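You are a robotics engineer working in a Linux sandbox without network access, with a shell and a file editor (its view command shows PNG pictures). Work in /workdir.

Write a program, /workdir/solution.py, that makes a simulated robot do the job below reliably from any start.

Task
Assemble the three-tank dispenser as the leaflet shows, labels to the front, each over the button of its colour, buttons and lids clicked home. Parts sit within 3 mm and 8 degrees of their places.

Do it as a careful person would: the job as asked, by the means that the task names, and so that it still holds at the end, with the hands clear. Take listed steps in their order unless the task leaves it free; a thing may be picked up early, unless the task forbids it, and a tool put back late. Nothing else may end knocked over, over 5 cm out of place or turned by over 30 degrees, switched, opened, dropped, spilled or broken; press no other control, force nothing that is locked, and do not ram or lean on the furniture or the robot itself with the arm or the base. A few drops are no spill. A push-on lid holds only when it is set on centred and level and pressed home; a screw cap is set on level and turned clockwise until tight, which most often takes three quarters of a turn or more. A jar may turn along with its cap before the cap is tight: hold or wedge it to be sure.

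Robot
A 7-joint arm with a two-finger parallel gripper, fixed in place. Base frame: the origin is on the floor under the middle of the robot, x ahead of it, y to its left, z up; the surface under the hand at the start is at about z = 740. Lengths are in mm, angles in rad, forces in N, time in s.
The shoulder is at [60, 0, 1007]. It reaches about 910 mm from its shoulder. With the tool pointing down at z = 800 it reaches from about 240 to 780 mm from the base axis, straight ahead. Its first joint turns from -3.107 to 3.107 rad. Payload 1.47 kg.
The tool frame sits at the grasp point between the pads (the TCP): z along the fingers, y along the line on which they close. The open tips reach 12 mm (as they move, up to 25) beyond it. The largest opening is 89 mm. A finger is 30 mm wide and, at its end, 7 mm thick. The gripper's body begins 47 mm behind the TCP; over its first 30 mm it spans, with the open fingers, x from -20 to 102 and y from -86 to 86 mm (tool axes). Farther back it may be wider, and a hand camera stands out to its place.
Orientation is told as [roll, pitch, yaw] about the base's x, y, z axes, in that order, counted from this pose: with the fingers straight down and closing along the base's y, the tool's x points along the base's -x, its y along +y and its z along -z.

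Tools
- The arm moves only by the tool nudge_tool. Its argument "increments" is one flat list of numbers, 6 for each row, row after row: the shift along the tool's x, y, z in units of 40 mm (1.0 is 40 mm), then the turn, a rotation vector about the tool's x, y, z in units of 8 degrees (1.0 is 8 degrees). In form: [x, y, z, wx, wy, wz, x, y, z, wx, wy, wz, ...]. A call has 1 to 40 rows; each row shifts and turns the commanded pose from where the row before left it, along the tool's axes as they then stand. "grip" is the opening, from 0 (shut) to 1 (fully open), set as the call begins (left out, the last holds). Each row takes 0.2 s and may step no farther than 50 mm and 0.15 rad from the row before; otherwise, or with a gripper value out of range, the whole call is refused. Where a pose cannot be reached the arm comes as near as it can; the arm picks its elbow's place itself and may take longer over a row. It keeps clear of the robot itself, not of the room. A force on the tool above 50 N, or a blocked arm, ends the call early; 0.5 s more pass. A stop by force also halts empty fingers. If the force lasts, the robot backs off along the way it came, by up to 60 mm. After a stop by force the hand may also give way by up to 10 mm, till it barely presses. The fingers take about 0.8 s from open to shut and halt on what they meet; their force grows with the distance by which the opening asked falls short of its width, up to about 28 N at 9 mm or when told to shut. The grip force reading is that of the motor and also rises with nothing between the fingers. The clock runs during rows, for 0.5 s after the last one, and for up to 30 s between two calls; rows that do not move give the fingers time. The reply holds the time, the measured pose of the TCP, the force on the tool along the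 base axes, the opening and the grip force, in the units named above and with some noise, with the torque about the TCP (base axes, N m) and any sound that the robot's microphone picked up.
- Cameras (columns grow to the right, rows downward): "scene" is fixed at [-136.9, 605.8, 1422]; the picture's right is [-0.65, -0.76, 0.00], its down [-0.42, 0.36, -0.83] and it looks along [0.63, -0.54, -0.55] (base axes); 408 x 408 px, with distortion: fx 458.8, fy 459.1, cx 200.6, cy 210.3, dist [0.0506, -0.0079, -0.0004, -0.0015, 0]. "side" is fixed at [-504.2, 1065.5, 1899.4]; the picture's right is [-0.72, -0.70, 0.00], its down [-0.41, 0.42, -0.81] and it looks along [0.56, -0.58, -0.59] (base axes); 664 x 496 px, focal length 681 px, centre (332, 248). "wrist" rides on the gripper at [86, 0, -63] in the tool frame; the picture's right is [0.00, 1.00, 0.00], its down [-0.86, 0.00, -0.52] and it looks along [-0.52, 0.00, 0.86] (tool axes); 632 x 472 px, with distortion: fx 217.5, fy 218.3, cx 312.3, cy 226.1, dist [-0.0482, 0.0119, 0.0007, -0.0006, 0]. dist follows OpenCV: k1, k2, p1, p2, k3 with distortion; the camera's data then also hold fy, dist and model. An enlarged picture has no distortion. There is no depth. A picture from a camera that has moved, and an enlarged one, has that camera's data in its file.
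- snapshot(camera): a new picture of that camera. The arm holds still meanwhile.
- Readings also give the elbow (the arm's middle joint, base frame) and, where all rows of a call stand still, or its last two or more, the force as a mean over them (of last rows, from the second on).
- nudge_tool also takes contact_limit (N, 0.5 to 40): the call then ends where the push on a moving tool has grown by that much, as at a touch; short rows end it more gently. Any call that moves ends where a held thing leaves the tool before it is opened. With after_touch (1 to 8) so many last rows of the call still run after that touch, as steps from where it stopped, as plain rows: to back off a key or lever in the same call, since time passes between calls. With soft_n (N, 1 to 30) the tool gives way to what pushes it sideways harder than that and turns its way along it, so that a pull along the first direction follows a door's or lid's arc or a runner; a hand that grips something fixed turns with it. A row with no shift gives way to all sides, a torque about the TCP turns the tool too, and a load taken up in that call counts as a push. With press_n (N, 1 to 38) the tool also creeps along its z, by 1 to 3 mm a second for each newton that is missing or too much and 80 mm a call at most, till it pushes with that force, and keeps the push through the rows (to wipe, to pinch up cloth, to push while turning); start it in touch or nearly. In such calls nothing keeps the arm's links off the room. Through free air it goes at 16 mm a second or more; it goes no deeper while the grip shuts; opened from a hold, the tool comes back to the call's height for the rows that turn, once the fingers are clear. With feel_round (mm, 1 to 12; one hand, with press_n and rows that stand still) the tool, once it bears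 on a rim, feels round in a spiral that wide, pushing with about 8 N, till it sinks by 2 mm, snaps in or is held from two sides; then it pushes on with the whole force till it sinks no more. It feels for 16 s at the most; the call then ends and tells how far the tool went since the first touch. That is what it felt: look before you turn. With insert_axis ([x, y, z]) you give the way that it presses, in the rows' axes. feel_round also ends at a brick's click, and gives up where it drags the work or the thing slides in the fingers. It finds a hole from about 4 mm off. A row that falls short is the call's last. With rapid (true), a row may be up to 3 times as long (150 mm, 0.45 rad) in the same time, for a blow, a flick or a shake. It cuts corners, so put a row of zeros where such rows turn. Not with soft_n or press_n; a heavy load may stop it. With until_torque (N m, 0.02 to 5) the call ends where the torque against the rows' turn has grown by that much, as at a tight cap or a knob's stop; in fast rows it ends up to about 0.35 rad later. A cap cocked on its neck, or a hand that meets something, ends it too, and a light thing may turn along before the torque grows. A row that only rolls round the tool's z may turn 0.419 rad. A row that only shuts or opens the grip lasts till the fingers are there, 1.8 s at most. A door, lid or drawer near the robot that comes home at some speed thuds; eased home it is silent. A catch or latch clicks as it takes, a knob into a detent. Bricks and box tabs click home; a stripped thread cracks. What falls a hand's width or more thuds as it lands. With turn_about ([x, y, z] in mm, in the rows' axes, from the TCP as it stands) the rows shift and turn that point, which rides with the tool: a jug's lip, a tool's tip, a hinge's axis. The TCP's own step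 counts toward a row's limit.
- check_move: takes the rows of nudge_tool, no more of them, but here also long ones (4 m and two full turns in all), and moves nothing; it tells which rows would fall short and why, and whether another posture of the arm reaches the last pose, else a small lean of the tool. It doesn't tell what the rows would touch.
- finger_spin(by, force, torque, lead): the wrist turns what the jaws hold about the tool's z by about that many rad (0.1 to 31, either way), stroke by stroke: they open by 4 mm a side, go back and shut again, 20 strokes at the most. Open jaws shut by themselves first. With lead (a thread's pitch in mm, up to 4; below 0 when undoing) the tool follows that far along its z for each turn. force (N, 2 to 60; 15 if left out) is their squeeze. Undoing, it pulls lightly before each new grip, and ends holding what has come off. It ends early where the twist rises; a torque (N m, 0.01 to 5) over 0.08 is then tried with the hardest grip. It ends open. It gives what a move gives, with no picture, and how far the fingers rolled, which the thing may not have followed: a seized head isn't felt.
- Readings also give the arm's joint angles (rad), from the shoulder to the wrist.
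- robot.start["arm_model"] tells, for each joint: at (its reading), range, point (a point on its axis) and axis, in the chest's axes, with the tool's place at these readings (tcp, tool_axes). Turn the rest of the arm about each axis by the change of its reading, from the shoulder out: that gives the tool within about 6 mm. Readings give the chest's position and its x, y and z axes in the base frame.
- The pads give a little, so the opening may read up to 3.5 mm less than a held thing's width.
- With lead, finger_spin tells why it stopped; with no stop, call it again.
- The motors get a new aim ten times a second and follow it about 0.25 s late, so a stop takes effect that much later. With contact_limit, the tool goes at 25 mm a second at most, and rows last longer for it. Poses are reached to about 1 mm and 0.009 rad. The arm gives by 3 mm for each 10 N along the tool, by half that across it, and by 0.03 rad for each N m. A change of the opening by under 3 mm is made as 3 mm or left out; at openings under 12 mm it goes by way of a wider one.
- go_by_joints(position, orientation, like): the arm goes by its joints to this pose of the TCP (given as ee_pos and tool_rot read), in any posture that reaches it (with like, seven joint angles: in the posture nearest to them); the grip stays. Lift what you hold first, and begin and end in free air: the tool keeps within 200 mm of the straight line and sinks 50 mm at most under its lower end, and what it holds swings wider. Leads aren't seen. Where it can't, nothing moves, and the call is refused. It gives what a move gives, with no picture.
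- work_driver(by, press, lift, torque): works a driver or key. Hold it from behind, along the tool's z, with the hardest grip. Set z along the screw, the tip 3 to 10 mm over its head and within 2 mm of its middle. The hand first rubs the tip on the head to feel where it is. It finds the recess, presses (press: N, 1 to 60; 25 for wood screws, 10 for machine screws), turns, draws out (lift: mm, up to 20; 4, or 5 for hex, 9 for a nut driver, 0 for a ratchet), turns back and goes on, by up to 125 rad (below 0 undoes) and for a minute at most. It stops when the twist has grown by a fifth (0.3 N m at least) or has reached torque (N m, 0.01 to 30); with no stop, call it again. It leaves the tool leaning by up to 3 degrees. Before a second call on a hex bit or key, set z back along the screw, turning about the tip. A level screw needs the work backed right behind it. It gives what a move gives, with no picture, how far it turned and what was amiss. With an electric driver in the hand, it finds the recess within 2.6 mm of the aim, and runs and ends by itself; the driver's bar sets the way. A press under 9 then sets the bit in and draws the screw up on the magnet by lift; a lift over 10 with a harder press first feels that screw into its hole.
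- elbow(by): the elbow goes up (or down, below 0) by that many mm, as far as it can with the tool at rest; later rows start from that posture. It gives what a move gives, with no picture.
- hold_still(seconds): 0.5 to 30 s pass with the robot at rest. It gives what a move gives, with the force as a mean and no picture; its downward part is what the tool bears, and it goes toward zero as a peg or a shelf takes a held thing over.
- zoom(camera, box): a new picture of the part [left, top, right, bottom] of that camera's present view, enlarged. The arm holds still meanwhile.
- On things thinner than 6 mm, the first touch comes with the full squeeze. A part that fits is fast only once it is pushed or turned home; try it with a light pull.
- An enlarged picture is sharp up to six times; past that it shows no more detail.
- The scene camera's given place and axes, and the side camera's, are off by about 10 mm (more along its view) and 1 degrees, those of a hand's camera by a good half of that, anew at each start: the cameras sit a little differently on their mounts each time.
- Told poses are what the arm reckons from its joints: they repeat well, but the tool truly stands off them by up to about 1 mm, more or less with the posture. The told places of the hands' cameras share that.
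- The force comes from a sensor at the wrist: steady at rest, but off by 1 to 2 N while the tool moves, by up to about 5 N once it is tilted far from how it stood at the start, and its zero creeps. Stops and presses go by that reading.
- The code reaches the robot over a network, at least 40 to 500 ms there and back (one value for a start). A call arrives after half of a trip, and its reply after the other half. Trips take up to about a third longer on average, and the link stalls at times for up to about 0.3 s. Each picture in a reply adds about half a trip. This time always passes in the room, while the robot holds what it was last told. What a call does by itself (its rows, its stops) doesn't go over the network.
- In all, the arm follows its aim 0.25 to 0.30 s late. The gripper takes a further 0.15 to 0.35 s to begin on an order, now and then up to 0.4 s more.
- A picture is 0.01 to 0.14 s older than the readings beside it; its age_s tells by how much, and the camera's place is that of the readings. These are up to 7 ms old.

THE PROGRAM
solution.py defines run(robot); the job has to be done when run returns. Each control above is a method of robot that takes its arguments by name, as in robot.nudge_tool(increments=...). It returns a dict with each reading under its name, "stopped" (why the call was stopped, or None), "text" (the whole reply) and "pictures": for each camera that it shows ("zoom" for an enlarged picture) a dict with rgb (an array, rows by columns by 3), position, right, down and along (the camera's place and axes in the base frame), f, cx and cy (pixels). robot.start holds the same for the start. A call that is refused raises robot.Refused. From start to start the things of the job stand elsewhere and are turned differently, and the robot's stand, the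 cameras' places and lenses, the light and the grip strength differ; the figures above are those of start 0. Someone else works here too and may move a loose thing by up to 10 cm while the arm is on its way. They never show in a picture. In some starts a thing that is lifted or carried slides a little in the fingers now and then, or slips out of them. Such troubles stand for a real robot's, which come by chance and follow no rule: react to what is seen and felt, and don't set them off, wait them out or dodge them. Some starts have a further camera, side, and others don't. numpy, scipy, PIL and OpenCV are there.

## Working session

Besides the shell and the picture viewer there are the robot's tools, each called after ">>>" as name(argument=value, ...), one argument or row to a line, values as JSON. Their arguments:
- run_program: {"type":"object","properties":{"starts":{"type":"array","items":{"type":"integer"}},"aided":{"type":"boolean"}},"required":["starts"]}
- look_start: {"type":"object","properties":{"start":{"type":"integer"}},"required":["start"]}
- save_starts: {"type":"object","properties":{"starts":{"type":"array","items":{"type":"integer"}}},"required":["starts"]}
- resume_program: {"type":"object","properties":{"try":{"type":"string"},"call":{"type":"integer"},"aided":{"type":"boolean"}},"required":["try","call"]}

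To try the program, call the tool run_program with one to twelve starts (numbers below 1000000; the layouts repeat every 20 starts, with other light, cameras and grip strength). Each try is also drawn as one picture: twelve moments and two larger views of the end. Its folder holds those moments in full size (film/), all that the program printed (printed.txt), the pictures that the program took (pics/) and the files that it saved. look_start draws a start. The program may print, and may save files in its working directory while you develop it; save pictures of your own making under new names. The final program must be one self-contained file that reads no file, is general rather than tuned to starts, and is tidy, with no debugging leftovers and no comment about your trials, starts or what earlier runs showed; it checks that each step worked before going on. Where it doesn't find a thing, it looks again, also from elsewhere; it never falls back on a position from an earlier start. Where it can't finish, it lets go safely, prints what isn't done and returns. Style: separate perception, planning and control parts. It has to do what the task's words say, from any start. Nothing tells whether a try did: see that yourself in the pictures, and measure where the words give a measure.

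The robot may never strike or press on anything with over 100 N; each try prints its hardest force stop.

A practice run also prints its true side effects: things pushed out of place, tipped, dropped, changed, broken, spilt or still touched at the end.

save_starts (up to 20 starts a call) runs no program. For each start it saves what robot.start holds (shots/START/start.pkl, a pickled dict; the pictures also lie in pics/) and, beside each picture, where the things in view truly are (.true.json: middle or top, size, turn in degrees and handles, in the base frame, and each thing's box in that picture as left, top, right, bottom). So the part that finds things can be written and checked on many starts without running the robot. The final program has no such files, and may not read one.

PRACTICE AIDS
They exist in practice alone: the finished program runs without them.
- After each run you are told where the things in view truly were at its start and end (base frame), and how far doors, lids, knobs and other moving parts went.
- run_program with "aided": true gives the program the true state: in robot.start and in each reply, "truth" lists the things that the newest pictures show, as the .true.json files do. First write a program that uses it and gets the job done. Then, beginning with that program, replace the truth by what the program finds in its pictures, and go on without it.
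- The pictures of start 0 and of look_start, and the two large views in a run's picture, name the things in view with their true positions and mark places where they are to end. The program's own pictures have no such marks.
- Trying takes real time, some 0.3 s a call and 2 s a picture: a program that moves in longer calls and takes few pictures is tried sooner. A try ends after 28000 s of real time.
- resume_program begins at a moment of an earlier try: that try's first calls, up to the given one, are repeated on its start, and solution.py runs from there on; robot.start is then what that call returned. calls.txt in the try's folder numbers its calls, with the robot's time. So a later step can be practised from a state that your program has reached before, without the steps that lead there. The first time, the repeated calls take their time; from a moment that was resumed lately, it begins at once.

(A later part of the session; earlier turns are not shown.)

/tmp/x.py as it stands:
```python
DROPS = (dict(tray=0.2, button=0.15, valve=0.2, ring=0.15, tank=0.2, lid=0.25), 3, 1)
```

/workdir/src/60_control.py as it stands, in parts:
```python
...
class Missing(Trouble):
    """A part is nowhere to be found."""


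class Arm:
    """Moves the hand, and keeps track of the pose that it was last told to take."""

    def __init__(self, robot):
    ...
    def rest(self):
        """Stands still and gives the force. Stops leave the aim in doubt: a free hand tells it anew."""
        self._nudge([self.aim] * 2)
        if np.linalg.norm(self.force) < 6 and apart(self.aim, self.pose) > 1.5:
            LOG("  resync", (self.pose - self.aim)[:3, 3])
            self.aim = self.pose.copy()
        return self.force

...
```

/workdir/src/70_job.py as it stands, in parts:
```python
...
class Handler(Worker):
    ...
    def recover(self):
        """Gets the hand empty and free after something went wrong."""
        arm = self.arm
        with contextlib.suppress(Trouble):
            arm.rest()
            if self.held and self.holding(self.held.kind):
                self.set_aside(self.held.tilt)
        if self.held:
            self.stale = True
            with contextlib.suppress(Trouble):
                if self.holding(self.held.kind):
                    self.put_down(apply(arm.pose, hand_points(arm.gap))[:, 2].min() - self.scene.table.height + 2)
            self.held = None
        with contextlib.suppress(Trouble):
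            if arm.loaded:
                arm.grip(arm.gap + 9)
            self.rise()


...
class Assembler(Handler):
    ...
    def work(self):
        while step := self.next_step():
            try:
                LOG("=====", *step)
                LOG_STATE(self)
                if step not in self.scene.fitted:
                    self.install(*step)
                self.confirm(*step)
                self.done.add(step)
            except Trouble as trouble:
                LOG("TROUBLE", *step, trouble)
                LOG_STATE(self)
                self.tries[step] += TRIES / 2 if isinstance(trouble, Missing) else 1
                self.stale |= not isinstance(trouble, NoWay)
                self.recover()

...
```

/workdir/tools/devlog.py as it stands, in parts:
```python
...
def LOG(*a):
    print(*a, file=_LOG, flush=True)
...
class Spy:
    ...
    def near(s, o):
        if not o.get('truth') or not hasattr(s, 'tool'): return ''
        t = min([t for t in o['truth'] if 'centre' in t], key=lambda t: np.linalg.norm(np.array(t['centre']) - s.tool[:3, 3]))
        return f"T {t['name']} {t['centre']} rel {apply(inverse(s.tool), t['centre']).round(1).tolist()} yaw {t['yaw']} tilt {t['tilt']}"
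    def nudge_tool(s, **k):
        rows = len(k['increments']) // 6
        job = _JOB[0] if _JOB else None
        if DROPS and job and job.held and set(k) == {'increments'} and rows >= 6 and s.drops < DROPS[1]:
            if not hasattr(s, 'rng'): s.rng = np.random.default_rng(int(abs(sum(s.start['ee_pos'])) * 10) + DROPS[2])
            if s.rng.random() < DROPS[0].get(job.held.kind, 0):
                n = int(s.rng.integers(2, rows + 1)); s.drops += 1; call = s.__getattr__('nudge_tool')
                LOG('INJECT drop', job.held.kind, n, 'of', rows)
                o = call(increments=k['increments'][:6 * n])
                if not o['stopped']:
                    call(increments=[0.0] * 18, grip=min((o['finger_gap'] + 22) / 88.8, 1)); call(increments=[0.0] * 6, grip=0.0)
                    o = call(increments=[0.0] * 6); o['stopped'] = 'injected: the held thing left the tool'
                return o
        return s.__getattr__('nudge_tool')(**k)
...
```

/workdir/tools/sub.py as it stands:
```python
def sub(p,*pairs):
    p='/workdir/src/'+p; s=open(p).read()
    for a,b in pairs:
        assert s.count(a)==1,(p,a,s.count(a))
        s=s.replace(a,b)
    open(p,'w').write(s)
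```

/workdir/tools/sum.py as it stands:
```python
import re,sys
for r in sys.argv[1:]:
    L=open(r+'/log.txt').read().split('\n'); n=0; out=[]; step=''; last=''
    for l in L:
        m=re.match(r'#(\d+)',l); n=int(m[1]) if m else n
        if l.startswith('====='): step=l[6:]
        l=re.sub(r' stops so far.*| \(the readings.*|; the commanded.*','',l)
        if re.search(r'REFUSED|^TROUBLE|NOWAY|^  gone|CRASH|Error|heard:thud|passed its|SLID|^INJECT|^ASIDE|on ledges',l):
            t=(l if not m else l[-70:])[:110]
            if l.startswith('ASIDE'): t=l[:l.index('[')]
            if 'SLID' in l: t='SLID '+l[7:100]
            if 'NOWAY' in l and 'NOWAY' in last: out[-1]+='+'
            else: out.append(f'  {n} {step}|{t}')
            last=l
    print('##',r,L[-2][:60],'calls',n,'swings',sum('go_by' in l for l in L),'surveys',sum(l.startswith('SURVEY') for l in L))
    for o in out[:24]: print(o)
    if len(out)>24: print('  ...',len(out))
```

>>> run_program(
  starts=[20,23,26,28,31,39],
  aided=true,
)

```text
start 20: the program ran to its end; ended at 119 s after 71 calls; force stops 0; side effects: triple valve2 is still touched; picture: runs/028_start20/film.png
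truly, at the start (base frame, mm): drip tray middle [389.0, 252.0, 752.0], turned -90.0 degrees; valve middle [565.0, -281.0, 770.0], turned -42.0 degrees; seal ring middle [609.0, 182.0, 744.0], turned -131.0 degrees; green label tank middle [624.0, 259.0, 785.0], turned -110.0 degrees; valve middle [444.0, -61.0, 770.0], turned -110.0 degrees; seal ring middle [650.0, 98.0, 744.0], turned -12.0 degrees; yellow label tank middle [508.0, 134.0, 785.0], turned -65.0 degrees; valve middle [359.0, -106.0, 770.0], turned 175.0 degrees; seal ring middle [433.0, 106.0, 744.0], turned 165.0 degrees; pink label tank middle [541.0, 374.0, 785.0], turned -121.0 degrees; green push button middle [387.0, -326.0, 753.0], turned -69.0 degrees; tank lid middle [385.0, -176.0, 752.0], turned -136.0 degrees; yellow push button middle [443.0, -314.0, 753.0], turned -86.0 degrees; tank lid middle [492.0, -243.0, 752.0], turned -107.0 degrees; pink push button middle [422.0, -248.0, 753.0], turned -103.0 degrees; tank lid middle [439.0, -430.0, 752.0], turned 105.0 degrees
truly, at the end (base frame, mm): drip tray middle [389.0, 252.0, 752.0], turned -90.0 degrees; valve middle [565.0, -281.0, 770.0], turned -42.0 degrees; seal ring middle [609.0, 182.0, 744.0], turned -131.0 degrees; green label tank middle [624.0, 259.0, 785.0], turned -110.0 degrees; valve middle [444.0, -61.0, 770.0], turned -110.0 degrees; seal ring middle [650.0, 98.0, 744.0], turned -12.0 degrees; yellow label tank middle [508.0, 134.0, 785.0], turned -65.0 degrees; valve middle [358.0, -106.0, 770.0], turned 175.0 degrees; seal ring middle [433.0, 106.0, 744.0], turned 165.0 degrees; pink label tank middle [541.0, 374.0, 785.0], turned -121.0 degrees; green push button middle [387.0, -326.0, 753.0], turned -69.0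 degrees; tank lid middle [385.0, -176.0, 752.0], turned -136.0 degrees; yellow push button middle [443.0, -314.0, 753.0], turned -86.0 degrees; tank lid middle [492.0, -243.0, 752.0], turned -107.0 degrees; pink push button middle [422.0, -248.0, 753.0], turned -103.0 degrees; tank lid middle [439.0, -430.0, 752.0], turned 105.0 degrees
CRASH ws(some), **options)
  File "solution.py", line 1621, in _call
    reply = getattr(self.robot, control)(**arguments)
  File "solution.py", line 2435, in nudge_tool
    if s.rng.random() < DROPS[0].get(job.held.kind, 0):
       ^^^^^^^^^^^^
AttributeError: 'function' object has no attribute 'random'

start 23: the program ran to its end; ended at 109 s after 70 calls; force stops 0; side effects: triple valve1 is still touched; picture: runs/028_start23/film.png
truly, at the start (base frame, mm): drip tray middle [417.0, 374.0, 752.0], turned 67.0 degrees; valve middle [516.0, -446.0, 770.0], turned 100.0 degrees; seal ring middle [358.0, 148.0, 744.0], turned -113.0 degrees; green label tank middle [558.0, 286.0, 785.0], turned -84.0 degrees; valve middle [384.0, 54.0, 770.0], turned -15.0 degrees; seal ring middle [677.0, 201.0, 744.0], turned -118.0 degrees; yellow label tank middle [543.0, 195.0, 785.0], turned 70.0 degrees; valve middle [564.0, -291.0, 770.0], turned 11.0 degrees; seal ring middle [670.0, 279.0, 744.0], turned 148.0 degrees; pink label tank middle [647.0, 390.0, 785.0], turned 152.0 degrees; green push button middle [445.0, -209.0, 753.0], turned -95.0 degrees; tank lid middle [549.0, -219.0, 752.0], turned -126.0 degrees; yellow push button middle [347.0, -343.0, 753.0], turned -107.0 degrees; tank lid middle [447.0, -300.0, 752.0], turned -65.0 degrees; pink push button middle [345.0, -235.0, 753.0], turned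 -114.0 degrees; tank lid middle [408.0, -411.0, 752.0], turned -102.0 degrees
truly, at the end (base frame, mm): drip tray middle [417.0, 374.0, 752.0], turned 67.0 degrees; valve middle [516.0, -446.0, 770.0], turned 100.0 degrees; seal ring middle [358.0, 148.0, 744.0], turned -113.0 degrees; green label tank middle [558.0, 286.0, 785.0], turned -84.0 degrees; valve middle [384.0, 54.0, 770.0], turned -15.0 degrees; seal ring middle [677.0, 201.0, 744.0], turned -118.0 degrees; yellow label tank middle [617.0, 184.0, 785.0], turned 66.0 degrees; valve middle [564.0, -291.0, 770.0], turned 11.0 degrees; seal ring middle [670.0, 279.0, 744.0], turned 148.0 degrees; pink label tank middle [647.0, 390.0, 785.0], turned 152.0 degrees; green push button middle [445.0, -209.0, 753.0], turned -95.0 degrees; tank lid middle [549.0, -219.0, 752.0], turned -126.0 degrees; yellow push button middle [347.0, -343.0, 753.0], turned -107.0 degrees; tank lid middle [447.0, -300.0, 752.0], turned -65.0 degrees; pink push button middle [345.0, -235.0, 753.0], turned -114.0 degrees; tank lid middle [408.0, -411.0, 752.0], turned -102.0 degrees
CRASH ws(some), **options)
  File "solution.py", line 1621, in _call
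    reply = getattr(self.robot, control)(**arguments)
  File "solution.py", line 2435, in nudge_tool
    if s.rng.random() < DROPS[0].get(job.held.kind, 0):
       ^^^^^^^^^^^^
AttributeError: 'function' object has no attribute 'random'

start 26: the program ran to its end; ended at 123 s after 68 calls; force stops 0; side effects: triple button2 is still touched; picture: runs/028_start26/film.png
truly, at the start (base frame, mm): drip tray middle [398.0, 239.0, 752.0], turned -93.0 degrees; valve middle [586.0, -33.0, 770.0], turned 86.0 degrees; seal ring middle [527.0, 283.0, 744.0], turned 166.0 degrees; green label tank middle [627.0, 348.0, 785.0], turned -61.0 degrees; valve middle [521.0, -356.0, 770.0], turned -84.0 degrees; seal ring middle [647.0, 80.0, 744.0], turned -80.0 degrees; yellow label tank middle [622.0, 184.0, 785.0], turned -93.0 degrees; valve middle [344.0, -486.0, 770.0], turned -148.0 degrees; seal ring middle [326.0, 17.0, 744.0], turned -147.0 degrees; pink label tank middle [619.0, 441.0, 785.0], turned -172.0 degrees; green push button middle [334.0, -270.0, 753.0], turned -121.0 degrees; tank lid middle [505.0, -223.0, 752.0], turned -131.0 degrees; yellow push button middle [290.0, -373.0, 753.0], turned -95.0 degrees; tank lid middle [438.0, -314.0, 752.0], turned -91.0 degrees; pink push button middle [330.0, -67.0, 753.0], turned -95.0 degrees; tank lid middle [454.0, -382.0, 752.0], turned -93.0 degrees
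truly, at the end (base frame, mm): drip tray middle [398.0, 239.0, 752.0], turned -93.0 degrees; valve middle [586.0, -33.0, 770.0], turned 86.0 degrees; seal ring middle [527.0, 283.0, 744.0], turned 166.0 degrees; green label tank middle [627.0, 348.0, 785.0], turned -61.0 degrees; valve middle [521.0, -356.0, 770.0], turned -84.0 degrees; seal ring middle [647.0, 80.0, 744.0], turned -80.0 degrees; yellow label tank middle [622.0, 184.0, 785.0], turned -93.0 degrees; valve middle [344.0, -486.0, 770.0], turned -148.0 degrees; seal ring middle [326.0, 17.0, 744.0], turned -147.0 degrees; pink label tank middle [619.0, 441.0, 785.0], turned -172.0 degrees; green push button middle [334.0, -270.0, 753.0], turned -121.0 degrees; tank lid middle [505.0, -223.0, 752.0], turned -131.0 degrees; tank lid middle [438.0, -314.0, 752.0], turned -91.0 degrees; pink push button middle [330.0, -68.0, 753.0], turned -95.0 degrees; tank lid middle [454.0, -382.0, 752.0], turned -93.0 degrees; dispenser leaflet middle [633.0, -298.0, 888.0], turned -89.0 degrees
CRASH ws(some), **options)
  File "solution.py", line 1621, in _call
    reply = getattr(self.robot, control)(**arguments)
  File "solution.py", line 2435, in nudge_tool
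    if s.rng.random() < DROPS[0].get(job.held.kind, 0):
       ^^^^^^^^^^^^
AttributeError: 'function' object has no attribute 'random'

start 28: the program ran to its end; ended at 102 s after 61 calls; force stops 0; side effects: triple tray is still touched; picture: runs/028_start28/film.png
truly, at the start (base frame, mm): drip tray middle [364.0, 204.0, 752.0], turned -10.0 degrees; seal ring middle [298.0, -102.0, 744.0], turned 66.0 degrees; green label tank middle [590.0, 226.0, 785.0], turned -133.0 degrees; valve middle [482.0, -298.0, 770.0], turned -66.0 degrees; seal ring middle [403.0, 430.0, 744.0], turned -41.0 degrees; yellow label tank middle [557.0, 124.0, 785.0], turned -103.0 degrees; valve middle [443.0, -559.0, 770.0], turned -10.0 degrees; seal ring middle [351.0, 27.0, 744.0], turned -40.0 degrees; pink label tank middle [602.0, 359.0, 785.0], turned -74.0 degrees; green push button middle [335.0, -302.0, 753.0], turned -70.0 degrees; tank lid middle [409.0, -262.0, 752.0], turned -88.0 degrees; yellow push button middle [297.0, -390.0, 753.0], turned -111.0 degrees; tank lid middle [405.0, -353.0, 752.0], turned -80.0 degrees; pink push button middle [311.0, -191.0, 753.0], turned -87.0 degrees; tank lid middle [400.0, -435.0, 752.0], turned -94.0 degrees; dispenser leaflet middle [600.0, -418.0, 888.0], turned -88.0 degrees
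truly, at the end (base frame, mm): drip tray middle [364.0, 204.0, 752.0], turned -10.0 degrees; seal ring middle [298.0, -102.0, 744.0], turned 66.0 degrees; green label tank middle [590.0, 226.0, 785.0], turned -133.0 degrees; valve middle [482.0, -298.0, 770.0], turned -66.0 degrees; seal ring middle [403.0, 430.0, 744.0], turned -41.0 degrees; yellow label tank middle [557.0, 124.0, 785.0], turned -103.0 degrees; seal ring middle [351.0, 27.0, 744.0], turned -40.0 degrees; pink label tank middle [602.0, 359.0, 785.0], turned -74.0 degrees; green push button middle [335.0, -302.0, 753.0], turned -70.0 degrees; tank lid middle [409.0, -262.0, 752.0], turned -88.0 degrees; tank lid middle [405.0, -353.0, 752.0], turned -80.0 degrees; pink push button middle [311.0, -191.0, 753.0], turned -87.0 degrees; tank lid middle [400.0, -435.0, 752.0], turned -94.0 degrees
CRASH ws(some), **options)
  File "solution.py", line 1621, in _call
    reply = getattr(self.robot, control)(**arguments)
  File "solution.py", line 2435, in nudge_tool
    if s.rng.random() < DROPS[0].get(job.held.kind, 0):
       ^^^^^^^^^^^^
AttributeError: 'function' object has no attribute 'random'

start 31: the program ran to its end; ended at 112 s after 69 calls; force stops 0; side effects: triple tray is still touched; picture: runs/028_start31/film.png
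truly, at the start (base frame, mm): drip tray middle [318.0, 309.0, 752.0], turned -108.0 degrees; valve middle [544.0, -30.0, 770.0], turned 99.0 degrees; seal ring middle [587.0, 78.0, 744.0], turned 130.0 degrees; green label tank middle [509.0, 313.0, 785.0], turned -159.0 degrees; valve middle [426.0, -413.0, 770.0], turned 139.0 degrees; seal ring middle [289.0, 127.0, 744.0], turned -179.0 degrees; yellow label tank middle [466.0, 200.0, 785.0], turned -83.0 degrees; valve middle [402.0, -513.0, 770.0], turned 111.0 degrees; seal ring middle [551.0, 134.0, 744.0], turned 86.0 degrees; pink label tank middle [506.0, 449.0, 785.0], turned 133.0 degrees; green push button middle [244.0, -278.0, 753.0], turned -85.0 degrees; tank lid middle [387.0, -178.0, 752.0], turned -110.0 degrees; yellow push button middle [287.0, -369.0, 753.0], turned -69.0 degrees; tank lid middle [413.0, -269.0, 752.0], turned -175.0 degrees; pink push button middle [273.0, -197.0, 753.0], turned -89.0 degrees; tank lid middle [335.0, -278.0, 752.0], turned -67.0 degrees
truly, at the end (base frame, mm): drip tray middle [318.0, 309.0, 752.0], turned -108.0 degrees; seal ring middle [587.0, 78.0, 744.0], turned 130.0 degrees; green label tank middle [509.0, 313.0, 785.0], turned -159.0 degrees; valve middle [426.0, -413.0, 770.0], turned 139.0 degrees; seal ring middle [289.0, 127.0, 744.0], turned -179.0 degrees; yellow label tank middle [466.0, 200.0, 785.0], turned -83.0 degrees; valve middle [402.0, -513.0, 770.0], turned 111.0 degrees; seal ring middle [551.0, 134.0, 744.0], turned 86.0 degrees; pink label tank middle [506.0, 449.0, 785.0], turned 133.0 degrees; green push button middle [244.0, -278.0, 753.0], turned -85.0 degrees; tank lid middle [387.0, -178.0, 752.0], turned -110.0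 degrees; yellow push button middle [287.0, -369.0, 753.0], turned -69.0 degrees; tank lid middle [413.0, -269.0, 752.0], turned -175.0 degrees; pink push button middle [273.0, -197.0, 753.0], turned -89.0 degrees; tank lid middle [335.0, -278.0, 752.0], turned -67.0 degrees; short peg middle [268.0, 694.0, 767.0], turned -90.0 degrees
CRASH ws(some), **options)
  File "solution.py", line 1621, in _call
    reply = getattr(self.robot, control)(**arguments)
  File "solution.py", line 2435, in nudge_tool
    if s.rng.random() < DROPS[0].get(job.held.kind, 0):
       ^^^^^^^^^^^^
AttributeError: 'function' object has no attribute 'random'

start 39: the program ran to its end; ended at 84 s after 61 calls; force stops 0; side effects: triple valve0 is still touched; picture: runs/028_start39/film.png
truly, at the start (base frame, mm): drip tray middle [499.0, -22.0, 752.0], turned 52.0 degrees; valve middle [334.0, -178.0, 770.0], turned -108.0 degrees; seal ring middle [460.0, -401.0, 744.0], turned 140.0 degrees; green label tank middle [675.0, -236.0, 785.0], turned -128.0 degrees; valve middle [173.0, -539.0, 770.0], turned 100.0 degrees; seal ring middle [639.0, -91.0, 744.0], turned -26.0 degrees; yellow label tank middle [500.0, -199.0, 785.0], turned -136.0 degrees; valve middle [411.0, -463.0, 770.0], turned -86.0 degrees; seal ring middle [716.0, -71.0, 744.0], turned 66.0 degrees; pink label tank middle [736.0, -165.0, 785.0], turned -11.0 degrees; green push button middle [73.0, -385.0, 753.0], turned -121.0 degrees; tank lid middle [218.0, -408.0, 752.0], turned -132.0 degrees; yellow push button middle [27.0, -416.0, 753.0], turned -106.0 degrees; tank lid middle [137.0, -468.0, 752.0], turned -112.0 degrees; pink push button middle [161.0, -371.0, 753.0],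 turned -123.0 degrees; tank lid middle [33.0, -545.0, 752.0], turned -71.0 degrees
truly, at the end (base frame, mm): drip tray middle [499.0, -22.0, 752.0], turned 52.0 degrees; valve middle [334.0, -178.0, 770.0], turned -108.0 degrees; seal ring middle [460.0, -401.0, 744.0], turned 140.0 degrees; green label tank middle [675.0, -236.0, 785.0], turned -128.0 degrees; valve middle [173.0, -539.0, 770.0], turned 100.0 degrees; seal ring middle [639.0, -91.0, 744.0], turned -26.0 degrees; yellow label tank middle [500.0, -199.0, 785.0], turned -136.0 degrees; valve middle [411.0, -463.0, 770.0], turned -86.0 degrees; seal ring middle [716.0, -71.0, 744.0], turned 66.0 degrees; pink label tank middle [736.0, -165.0, 785.0], turned -11.0 degrees; green push button middle [73.0, -385.0, 753.0], turned -121.0 degrees; tank lid middle [218.0, -408.0, 752.0], turned -132.0 degrees; yellow push button middle [27.0, -416.0, 753.0], turned -106.0 degrees; tank lid middle [137.0, -468.0, 752.0], turned -112.0 degrees; pink push button middle [161.0, -371.0, 753.0], turned -123.0 degrees; tank lid middle [33.0, -545.0, 752.0], turned -71.0 degrees
CRASH ws(some), **options)
  File "solution.py", line 1621, in _call
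    reply = getattr(self.robot, control)(**arguments)
  File "solution.py", line 2435, in nudge_tool
    if s.rng.random() < DROPS[0].get(job.held.kind, 0):
       ^^^^^^^^^^^^
AttributeError: 'function' object has no attribute 'random'
```

```bash
cd /workdir && python3 - <<'EOF'
s=open('tools/devlog.py').read()
s=s.replace("            if not hasattr(s, 'rng'): s.rng = np.random.default_rng(int(abs(sum(s.start['ee_pos'])) * 10) + DROPS[2])\n","            if 'rng' not in vars(s): s.rng = np.random.default_rng(int(abs(sum(s.start['ee_pos'])) * 10) + DROPS[2])\n")
s=s.replace("not hasattr(s, 'tool')","'tool' not in vars(s)")
open('tools/devlog.py','w').write(s)
exec(open('/workdir/tools/sub.py').read())
sub('60_control.py',
('''    """A part is nowhere to be found."""
''','''    """A part is nowhere to be found."""


# What can end a step: a trouble, or numbers that go wrong on a picture with nothing to fit in it.
MISHAPS = (Trouble, ValueError, LookupError, ArithmeticError, RuntimeError, cv2.error)
'''))
sub('70_job.py',
('''        with contextlib.suppress(Trouble):
            arm.rest()''','''        with contextlib.suppress(*MISHAPS):
            arm.rest()'''),
('''            except Trouble as trouble:
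                LOG("TROUBLE", *step, trouble)
''','''            except MISHAPS as trouble:
                LOG("TROUBLE", *step, trouble, "" if isinstance(trouble, Trouble) else "CRASH " + __import__("traceback").format_exc())
'''),
('''    except Trouble as trouble:
        print("Stopped:", trouble)
    job.recover()
''','''    except MISHAPS as trouble:
        print("Stopped:", trouble)
    finally:
        job.recover()
'''))
EOF
tools/build.sh tools/devlog.py /tmp/x.py; python3 -m py_compile solution.py && echo ok; cat /tmp/x.py; sed -n 18,34p tools/devlog.py
```

```text
ok
DROPS = (dict(tray=0.2, button=0.15, valve=0.2, ring=0.15, tank=0.2, lid=0.25), 3, 1)
        t = min([t for t in o['truth'] if 'centre' in t], key=lambda t: np.linalg.norm(np.array(t['centre']) - s.tool[:3, 3]))
        return f"T {t['name']} {t['centre']} rel {apply(inverse(s.tool), t['centre']).round(1).tolist()} yaw {t['yaw']} tilt {t['tilt']}"
    def nudge_tool(s, **k):
        rows = len(k['increments']) // 6
        job = _JOB[0] if _JOB else None
        if DROPS and job and job.held and set(k) == {'increments'} and rows >= 6 and s.drops < DROPS[1]:
            if 'rng' not in vars(s): s.rng = np.random.default_rng(int(abs(sum(s.start['ee_pos'])) * 10) + DROPS[2])
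            if s.rng.random() < DROPS[0].get(job.held.kind, 0):
                n = int(s.rng.integers(2, rows + 1)); s.drops += 1; call = s.__getattr__('nudge_tool')
                LOG('INJECT drop', job.held.kind, n, 'of', rows)
                o = call(increments=k['increments'][:6 * n])
                if not o['stopped']:
                    call(increments=[0.0] * 18, grip=min((o['finger_gap'] + 22) / 88.8, 1)); call(increments=[0.0] * 6, grip=0.0)
                    o = call(increments=[0.0] * 6); o['stopped'] = 'injected: the held thing left the tool'
                return o
        return s.__getattr__('nudge_tool')(**k)
    def __getattr__(s, name):
```

>>> run_program(
  starts=[20,23,26,28,31,39],
  aided=true,
)

```text
start 20: the program ran to its end; ended at 2635 s after 1579 calls; force stops 2, the hardest at 77 N; side effects: none; picture: runs/029_start20/film.png
truly, at the start (base frame, mm): drip tray middle [389.0, 252.0, 752.0], turned -90.0 degrees; valve middle [565.0, -281.0, 770.0], turned -42.0 degrees; seal ring middle [609.0, 182.0, 744.0], turned -131.0 degrees; green label tank middle [624.0, 259.0, 785.0], turned -110.0 degrees; valve middle [444.0, -61.0, 770.0], turned -110.0 degrees; seal ring middle [650.0, 98.0, 744.0], turned -12.0 degrees; yellow label tank middle [508.0, 134.0, 785.0], turned -65.0 degrees; valve middle [359.0, -106.0, 770.0], turned 175.0 degrees; seal ring middle [433.0, 106.0, 744.0], turned 165.0 degrees; pink label tank middle [541.0, 374.0, 785.0], turned -121.0 degrees; green push button middle [387.0, -326.0, 753.0], turned -69.0 degrees; tank lid middle [385.0, -176.0, 752.0], turned -136.0 degrees; yellow push button middle [443.0, -314.0, 753.0], turned -86.0 degrees; tank lid middle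 [492.0, -243.0, 752.0], turned -107.0 degrees; pink push button middle [422.0, -248.0, 753.0], turned -103.0 degrees; tank lid middle [439.0, -430.0, 752.0], turned 105.0 degrees
truly, at the end (base frame, mm): drip tray middle [516.0, -55.0, 757.0], turned -90.0 degrees; valve middle [550.0, 24.0, 838.0], turned 8.0 degrees; seal ring middle [549.0, -56.0, 854.0], turned 124.0 degrees; green label tank middle [550.0, 24.0, 903.0], turned -90.0 degrees; valve middle [549.0, -56.0, 838.0], turned -12.0 degrees; seal ring middle [550.0, 25.0, 854.0], turned 9.0 degrees; yellow label tank middle [550.0, -55.0, 903.0], turned -90.0 degrees; valve middle [549.0, -135.0, 838.0], turned -122.0 degrees; seal ring middle [549.0, -135.0, 854.0], turned 105.0 degrees; pink label tank middle [549.0, -135.0, 903.0], turned -88.0 degrees; green push button middle [510.0, 25.0, 824.0], turned -90.0 degrees; tank lid middle [549.0, -135.0, 954.0], turned -177.0 degrees; yellow push button middle [510.0, -55.0, 824.0], turned -90.0 degrees; tank lid middle [550.0, -55.0, 954.0], turned 180.0 degrees; pink push button middle [510.0, -135.0, 824.0], turned -90.0 degrees; tank lid middle [550.0, 24.0, 954.0], turned 180.0 degrees
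The dispenser is assembled.

start 23: the program ran to its end; ended at 1602 s after 1219 calls; force stops 0; side effects: none; picture: runs/029_start23/film.png
truly, at the start (base frame, mm): drip tray middle [417.0, 374.0, 752.0], turned 67.0 degrees; valve middle [516.0, -446.0, 770.0], turned 100.0 degrees; seal ring middle [358.0, 148.0, 744.0], turned -113.0 degrees; green label tank middle [558.0, 286.0, 785.0], turned -84.0 degrees; valve middle [384.0, 54.0, 770.0], turned -15.0 degrees; seal ring middle [677.0, 201.0, 744.0], turned -118.0 degrees; yellow label tank middle [543.0, 195.0, 785.0], turned 70.0 degrees; valve middle [564.0, -291.0, 770.0], turned 11.0 degrees; seal ring middle [670.0, 279.0, 744.0], turned 148.0 degrees; pink label tank middle [647.0, 390.0, 785.0], turned 152.0 degrees; green push button middle [445.0, -209.0, 753.0], turned -95.0 degrees; tank lid middle [549.0, -219.0, 752.0], turned -126.0 degrees; yellow push button middle [347.0, -343.0, 753.0], turned -107.0 degrees; tank lid middle [447.0, -300.0, 752.0], turned -65.0 degrees; pink push button middle [345.0, -235.0, 753.0], turned -114.0 degrees; tank lid middle [408.0, -411.0, 752.0], turned -102.0 degrees
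truly, at the end (base frame, mm): drip tray middle [516.0, -5.0, 757.0], turned -90.0 degrees; valve middle [550.0, -85.0, 838.0], turned -124.0 degrees; seal ring middle [550.0, 75.0, 854.0], turned -104.0 degrees; green label tank middle [551.0, 75.0, 903.0], turned -90.0 degrees; valve middle [550.0, -5.0, 838.0], turned -148.0 degrees; seal ring middle [550.0, -85.0, 854.0], turned -163.0 degrees; yellow label tank middle [550.0, -5.0, 903.0], turned -90.0 degrees; valve middle [550.0, 75.0, 838.0], turned 74.0 degrees; seal ring middle [550.0, -5.0, 854.0], turned 104.0 degrees; pink label tank middle [551.0, -85.0, 903.0], turned -91.0 degrees; green push button middle [510.0, 75.0, 824.0], turned -90.0 degrees; tank lid middle [551.0, -85.0, 954.0], turned 179.0 degrees; yellow push button middle [510.0, -5.0, 824.0], turned -90.0 degrees; tank lid middle [550.0, -5.0, 954.0], turned -90.0 degrees; pink push button middle [510.0, -85.0, 824.0], turned -90.0 degrees; tank lid middle [551.0, 75.0, 954.0], turned 0.0 degrees
The dispenser is assembled.

start 26: the program did not end by itself; ended at 1170 s after 489 calls; force stops 0; side effects: none; picture: runs/029_start26/film.png
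truly, at the start (base frame, mm): drip tray middle [398.0, 239.0, 752.0], turned -93.0 degrees; valve middle [586.0, -33.0, 770.0], turned 86.0 degrees; seal ring middle [527.0, 283.0, 744.0], turned 166.0 degrees; green label tank middle [627.0, 348.0, 785.0], turned -61.0 degrees; valve middle [521.0, -356.0, 770.0], turned -84.0 degrees; seal ring middle [647.0, 80.0, 744.0], turned -80.0 degrees; yellow label tank middle [622.0, 184.0, 785.0], turned -93.0 degrees; valve middle [344.0, -486.0, 770.0], turned -148.0 degrees; seal ring middle [326.0, 17.0, 744.0], turned -147.0 degrees; pink label tank middle [619.0, 441.0, 785.0], turned -172.0 degrees; green push button middle [334.0, -270.0, 753.0], turned -121.0 degrees; tank lid middle [505.0, -223.0, 752.0], turned -131.0 degrees; yellow push button middle [290.0, -373.0, 753.0], turned -95.0 degrees; tank lid middle [438.0, -314.0, 752.0], turned -91.0 degrees; pink push button middle [330.0, -67.0, 753.0], turned -95.0 degrees; tank lid middle [454.0, -382.0, 752.0], turned -93.0 degrees
truly, at the end (base frame, mm): drip tray middle [369.0, 24.0, 760.0], turned -90.0 degrees; valve middle [586.0, -33.0, 770.0], turned 86.0 degrees; seal ring middle [527.0, 283.0, 744.0], turned 166.0 degrees; green label tank middle [627.0, 348.0, 785.0], turned -61.0 degrees; valve middle [521.0, -356.0, 770.0], turned -84.0 degrees; seal ring middle [647.0, 80.0, 744.0], turned -80.0 degrees; yellow label tank middle [622.0, 184.0, 785.0], turned -93.0 degrees; valve middle [344.0, -486.0, 770.0], turned -148.0 degrees; seal ring middle [326.0, 17.0, 744.0], turned -147.0 degrees; pink label tank middle [619.0, 441.0, 785.0], turned -172.0 degrees; green push button middle [288.0, -245.0, 753.0], turned -113.0 degrees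; tank lid middle [505.0, -223.0, 752.0], turned -131.0 degrees; yellow push button middle [290.0, -373.0, 753.0], turned -95.0 degrees; tank lid middle [438.0, -314.0, 752.0], turned -91.0 degrees; pink push button middle [359.0, -187.0, 753.0], turned -90.0 degrees; tank lid middle [454.0, -382.0, 752.0], turned -93.0 degrees

start 28: the program ran to its end; ended at 1451 s after 915 calls; force stops 0; side effects: none; picture: runs/029_start28/film.png
truly, at the start (base frame, mm): drip tray middle [364.0, 204.0, 752.0], turned -10.0 degrees; seal ring middle [298.0, -102.0, 744.0], turned 66.0 degrees; green label tank middle [590.0, 226.0, 785.0], turned -133.0 degrees; valve middle [482.0, -298.0, 770.0], turned -66.0 degrees; seal ring middle [403.0, 430.0, 744.0], turned -41.0 degrees; yellow label tank middle [557.0, 124.0, 785.0], turned -103.0 degrees; valve middle [443.0, -559.0, 770.0], turned -10.0 degrees; seal ring middle [351.0, 27.0, 744.0], turned -40.0 degrees; pink label tank middle [602.0, 359.0, 785.0], turned -74.0 degrees; green push button middle [335.0, -302.0, 753.0], turned -70.0 degrees; tank lid middle [409.0, -262.0, 752.0], turned -88.0 degrees; yellow push button middle [297.0, -390.0, 753.0], turned -111.0 degrees; tank lid middle [405.0, -353.0, 752.0], turned -80.0 degrees; pink push button middle [311.0, -191.0, 753.0], turned -87.0 degrees; tank lid middle [400.0, -435.0, 752.0], turned -94.0 degrees; dispenser leaflet middle [600.0, -418.0, 888.0], turned -88.0 degrees
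truly, at the end (base frame, mm): drip tray middle [466.0, -55.0, 757.0], turned -90.0 degrees; valve middle [500.0, -135.0, 838.0], turned -43.0 degrees; seal ring middle [501.0, -56.0, 854.0], turned 49.0 degrees; green label tank middle [501.0, 25.0, 903.0], turned -90.0 degrees; valve middle [500.0, -56.0, 838.0], turned -62.0 degrees; seal ring middle [501.0, -135.0, 854.0], turned -103.0 degrees; yellow label tank middle [501.0, -56.0, 903.0], turned -90.0 degrees; valve middle [500.0, 25.0, 838.0], turned 78.0 degrees; seal ring middle [500.0, 25.0, 854.0], turned -10.0 degrees; pink label tank middle [501.0, -135.0, 903.0], turned -90.0 degrees; green push button middle [460.0, 25.0, 824.0], turned -91.0 degrees; tank lid middle [501.0, -56.0, 954.0], turned -90.0 degrees; yellow push button middle [460.0, -55.0, 824.0], turned 91.0 degrees; tank lid middle [501.0, 25.0, 954.0], turned 0.0 degrees; pink push button middle [460.0, -135.0, 824.0], turned -90.0 degrees; tank lid middle [501.0, -135.0, 954.0], turned -90.0 degrees
The dispenser is assembled.

start 31: the program ran to its end; ended at 3630 s after 2154 calls; force stops 0; side effects: triple valve2 on the floor; picture: runs/029_start31/film.png
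truly, at the start (base frame, mm): drip tray middle [318.0, 309.0, 752.0], turned -108.0 degrees; valve middle [544.0, -30.0, 770.0], turned 99.0 degrees; seal ring middle [587.0, 78.0, 744.0], turned 130.0 degrees; green label tank middle [509.0, 313.0, 785.0], turned -159.0 degrees; valve middle [426.0, -413.0, 770.0], turned 139.0 degrees; seal ring middle [289.0, 127.0, 744.0], turned -179.0 degrees; yellow label tank middle [466.0, 200.0, 785.0], turned -83.0 degrees; valve middle [402.0, -513.0, 770.0], turned 111.0 degrees; seal ring middle [551.0, 134.0, 744.0], turned 86.0 degrees; pink label tank middle [506.0, 449.0, 785.0], turned 133.0 degrees; green push button middle [244.0, -278.0, 753.0], turned -85.0 degrees; tank lid middle [387.0, -178.0, 752.0], turned -110.0 degrees; yellow push button middle [287.0, -369.0, 753.0], turned -69.0 degrees; tank lid middle [413.0, -269.0, 752.0], turned -175.0 degrees; pink push button middle [273.0, -197.0, 753.0], turned -89.0 degrees; tank lid middle [335.0, -278.0, 752.0], turned -67.0 degrees
truly, at the end (base frame, mm): drip tray middle [317.0, 248.0, 752.0], turned -90.0 degrees; valve middle [450.0, -6.0, 838.0], turned -139.0 degrees; seal ring middle [587.0, 78.0, 744.0], turned 130.0 degrees; green label tank middle [451.0, 74.0, 903.0], turned -90.0 degrees; valve middle [450.0, 75.0, 838.0], turned -127.0 degrees; seal ring middle [450.0, 74.0, 854.0], turned -173.0 degrees; yellow label tank middle [451.0, -6.0, 903.0], turned -90.0 degrees; valve middle [469.0, -508.0, 18.0], turned -124.0 degrees; seal ring middle [450.0, -6.0, 854.0], turned 12.0 degrees; pink label tank middle [506.0, 449.0, 785.0], turned 133.0 degrees; green push button middle [410.0, 75.0, 824.0], turned -89.0 degrees; tank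 lid middle [387.0, -178.0, 752.0], turned -110.0 degrees; yellow push button middle [410.0, -5.0, 824.0], turned -90.0 degrees; tank lid middle [451.0, 74.0, 954.0], turned -90.0 degrees; pink push button middle [410.0, -85.0, 824.0], turned -90.0 degrees; tank lid middle [451.0, -6.0, 954.0], turned -90.0 degrees
Not done: tray, right valve, right ring, right tank, right lid

start 39: the program ran to its end; ended at 2010 s after 1207 calls; force stops 0; side effects: triple valve1 on the floor; picture: runs/029_start39/film.png
truly, at the start (base frame, mm): drip tray middle [499.0, -22.0, 752.0], turned 52.0 degrees; valve middle [334.0, -178.0, 770.0], turned -108.0 degrees; seal ring middle [460.0, -401.0, 744.0], turned 140.0 degrees; green label tank middle [675.0, -236.0, 785.0], turned -128.0 degrees; valve middle [173.0, -539.0, 770.0], turned 100.0 degrees; seal ring middle [639.0, -91.0, 744.0], turned -26.0 degrees; yellow label tank middle [500.0, -199.0, 785.0], turned -136.0 degrees; valve middle [411.0, -463.0, 770.0], turned -86.0 degrees; seal ring middle [716.0, -71.0, 744.0], turned 66.0 degrees; pink label tank middle [736.0, -165.0, 785.0], turned -11.0 degrees; green push button middle [73.0, -385.0, 753.0], turned -121.0 degrees; tank lid middle [218.0, -408.0, 752.0], turned -132.0 degrees; yellow push button middle [27.0, -416.0, 753.0], turned -106.0 degrees; tank lid middle [137.0, -468.0, 752.0], turned -112.0 degrees; pink push button middle [161.0, -371.0, 753.0], turned -123.0 degrees; tank lid middle [33.0, -545.0, 752.0], turned -71.0 degrees
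truly, at the end (base frame, mm): drip tray middle [361.0, -298.0, 757.0], turned -135.0 degrees; valve middle [442.0, -265.0, 838.0], turned -31.0 degrees; seal ring middle [460.0, -401.0, 744.0], turned 140.0 degrees; green label tank middle [441.0, -266.0, 903.0], turned -132.0 degrees; valve middle [230.0, -187.0, 18.0], turned 145.0 degrees; seal ring middle [442.0, -265.0, 854.0], turned -24.0 degrees; yellow label tank middle [386.0, -323.0, 903.0], turned -135.0 degrees; valve middle [385.0, -322.0, 838.0], turned -11.0 degrees; seal ring middle [385.0, -322.0, 854.0], turned 65.0 degrees; pink label tank middle [736.0, -165.0, 785.0], turned -11.0 degrees; green push button middle [414.0, -237.0, 824.0], turned 46.0 degrees; tank lid middle [218.0, -408.0, 752.0], turned -132.0 degrees; yellow push button middle [357.0, -293.0, 824.0], turned -135.0 degrees; tank lid middle [441.0, -266.0, 954.0], turned -42.0 degrees; pink push button middle [300.0, -350.0, 824.0], turned -135.0 degrees; tank lid middle [386.0, -323.0, 954.0], turned 45.0 degrees
Not done: right valve, right ring, right tank, right lid
```

```bash
cd /workdir; python3 tools/sum.py runs/029_start{20,26,31,39} | cut -c1-150; tail -5 runs/029_start26/log.txt | cut -c1-250; cat runs/029_start26/printed.txt | tail -5; free -m
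```

```text
## runs/029_start20 END real 3111 cpu 561 calls 1579 swings 30 surveys 20
  68 tray 1|ASIDE valve 0 
  91 tray 1|ASIDE valve 0 
  111 tray 1|INJECT drop tray 17 of 33
  116 tray 1|TROUBLE tray 1 injected: the held thing left the tool 
  168 tray 1|  on ledges []
  219 tray 1|  gone ring [292.74 193.99 756.  ] 0.015089053
  219 tray 1|TROUBLE tray 1 something has been moved 
  269 tray 1|  on ledges []
  332 tray 1|SLID 0.54 221 [-0.26 -0.62  1.65  0.24 -0.09 -0.4 ] | slid 0.64 235 [-3.97  0.7   8.49  0.56 -5.31
  332 tray 1|TROUBLE tray 1 the tray has slid too far in the fingers 
  333 tray 1|ASIDE tray 0 
  333 tray 1|INJECT drop tray 18 of 22
  389 tray 1|  on ledges []
  440 tray 1|  gone ring [292.68 196.34 756.  ] 0.0
  440 tray 1|TROUBLE tray 1 something has been moved 
  489 tray 1|  on ledges []
  547 tray 1|INJECT drop tray 24 of 26
  552 tray 1|TROUBLE tray 1 injected: the held thing left the tool 
  603 tray 1|ASIDE lid 0 
  605 tray 1|stopped in row 10: the force on the tool passed its limit at 75 N (the
  605 tray 1|TROUBLE tray 1 stopped in row 10: the force on the tool passed its limit at 75 N
  606 tray 1|ASIDE lid 0 
  608 tray 1|stopped in row 5: the force on the tool passed its limit at 77 N (the 
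  652 tray 1|TROUBLE tray 1 the hand met something on its way 
  ... 34
## runs/029_start26 #489 zoom [114, 90, 446, 338] T drip tray [369.0, 24.0, 760. calls 489 swings 19 surveys 7
  67 tray 1|ASIDE button 0 
  88 tray 1|INJECT drop tray 18 of 22
  93 tray 1|TROUBLE tray 1 injected: the held thing left the tool 
  145 tray 1|  on ledges []
  201 tray 1|  on ledges []
  253 tray 1|  on ledges []
  253 tray 1|  on ledges []
  253 tray 1|  on ledges []
  259 tray 1|TROUBLE tray 1 no tray for the middle bay is in sight 
  308 tray 1|  on ledges []
  314 tray 1|TROUBLE tray 1 no tray for the middle bay is in sight 
  363 button 0|  on ledges []
  363 button 0|  on ledges []
  363 button 0|  on ledges []
  419 button 0|  on ledges []
  432 button 0|TROUBLE button 0 the button is no longer where it was 
## runs/029_start31 END real 4182 cpu 785 calls 2154 swings 23 surveys 20
  66 tray 1|INJECT drop tray 26 of 26
  71 tray 1|TROUBLE tray 1 injected: the held thing left the tool 
  72 tray 1|ASIDE tray 0 
  76 tray 1|SLID 0.23 224 [-2.68 -0.49  0.    0.34 -1.1  -0.4 ] | slid 0.69 212 [ -1.63  -0.19 -13.51   0.3   
  137 tray 1|TROUBLE tray 1 the tray has slid too far in the fingers 
  138 tray 1|ASIDE tray 0 
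  189 button 0|INJECT drop button 29 of 34
  194 button 0|TROUBLE button 0 injected: the held thing left the tool 
  253 button 0|ASIDE button 0 
  409 valve 0|INJECT drop valve 12 of 14
  413 valve 0|TROUBLE valve 0 injected: the held thing left the tool 
  417 valve 0|] gap 9.9 0.1 J [0.1, -0.5, 0.93, 2.08, -0.07, 1.08, 1.05]  heard:thud
  464 valve 0|  on ledges []
  516 valve 0|  on ledges []
  564 valve 0|  on ledges []
  648 valve 2|ASIDE tray 0 
  652 valve 2|SLID 0.31 215 [-0.87 -0.03 -1.56  0.01  0.07  0.01] | slid 0.7 213 [-1.76 -0.04 -6.03  0.1   3.79 
  655 valve 2|TROUBLE valve 2 the tray has to go back in first 
  706 tray 1|  on ledges []
  758 tray 1|  on ledges []
  806 tray 1|  on ledges []
  829 tray 1|ASIDE tray 0 
  848 tray 1|ASIDE tray 0 
  851 tray 1|TROUBLE tray 1 it can't be told how the tray lies in the fingers 
  ... 83
## runs/029_start39 END real 2422 cpu 441 calls 1207 swings 33 surveys 12
  60 tray 1|ASIDE valve 0 
  117 button 0|INJECT drop button 19 of 31
  122 button 0|TROUBLE button 0 injected: the held thing left the tool 
  172 button 0|ASIDE button 0 
  175 button 0|SLID 0.82 102 [-0.71  0.14 -1.41  0.   -0.7   0.  ] | slid 0.92 101 [-2.04  0.19  2.19 -0.02  7.86
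  227 button 0|  on ledges []
  386 valve 0|INJECT drop valve 19 of 19
  390 valve 0|TROUBLE valve 0 injected: the held thing left the tool 
  444 valve 0|  on ledges []
  502 valve 0|  on ledges []
  556 valve 0|  on ledges []
  594 valve 0|TROUBLE valve 0 the valve doesn't go in 
  595 valve 0|ASIDE valve 0 
  655 valve 0|  on ledges []
  665 valve 0|TROUBLE valve 0 the valve is no longer where it was 
  715 valve 0|  on ledges []
  793 valve 2|ASIDE tray 0 
  793 valve 2|INJECT drop tray 21 of 29
  798 valve 2|TROUBLE valve 2 injected: the held thing left the tool 
  849 tray 1|  on ledges []
  878 valve 2|TROUBLE valve 2 no valve for the right bay is in sight 
  931 valve 2|  on ledges []
  931 valve 2|TROUBLE valve 2 no valve for the right bay is in sight 
  987 ring 0|  on ledges []
  ... 26
#484 nudge incre=[-113.9, 0.0, -41.4, 0.0, 40.0, 0.0, 9] -> 1157.0 [476.1, -5.0, 1004.9] [-0.2, 20.1, 0.0] F [0.3, -0.1, 0.6] M [0.01, 0.0, 0.03] gap 40.2 0.1 J [1.94, -0.32, -1.79, 1.78, -0.25, 1.65, -2.92] 
#485 zoom [174, 142, 440, 340] T valve [586.0, -33.0, 770.0] rel [-184.0, -27.5, 182.9] yaw 86.0 tilt 0 
#487 nudge incre=[-60.9, -2.2, 86.3, -33.5, -26.0, 272.9, 40] -> 1166.7 [408.2, -61.6, 911.5] [-0.1, -6.1, 82.9] F [-0.1, -0.4, 0.4] M [0.04, -0.01, 0.04] gap 40.2 0.1 J [0.22, -0.35, -0.44, 2.53, -0.05, 0.93, 1.53] 
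#488 nudge incre=[3.0, 5.7, -67.7, 5.9, -4.0, 42.2, 7] -> 1169.0 [397.3, -70.8, 978.2] [0.2, -9.9, 39.9] F [-0.2, -0.9, 0.2] M [0.12, -0.02, 0.05] gap 40.2 0.1 J [0.05, -0.54, -0.3, 2.52, -0.02, 1.04, 2.23] 
#489 zoom [114, 90, 446, 338] T drip tray [369.0, 24.0, 760.0] rel [-0.9, 90.2, 221.9] yaw -90.0 tilt 1 
               total        used        free      shared  buff/cache   available
Mem:            3984         322        3726          13         119        3661
Swap:              0           0           0
```

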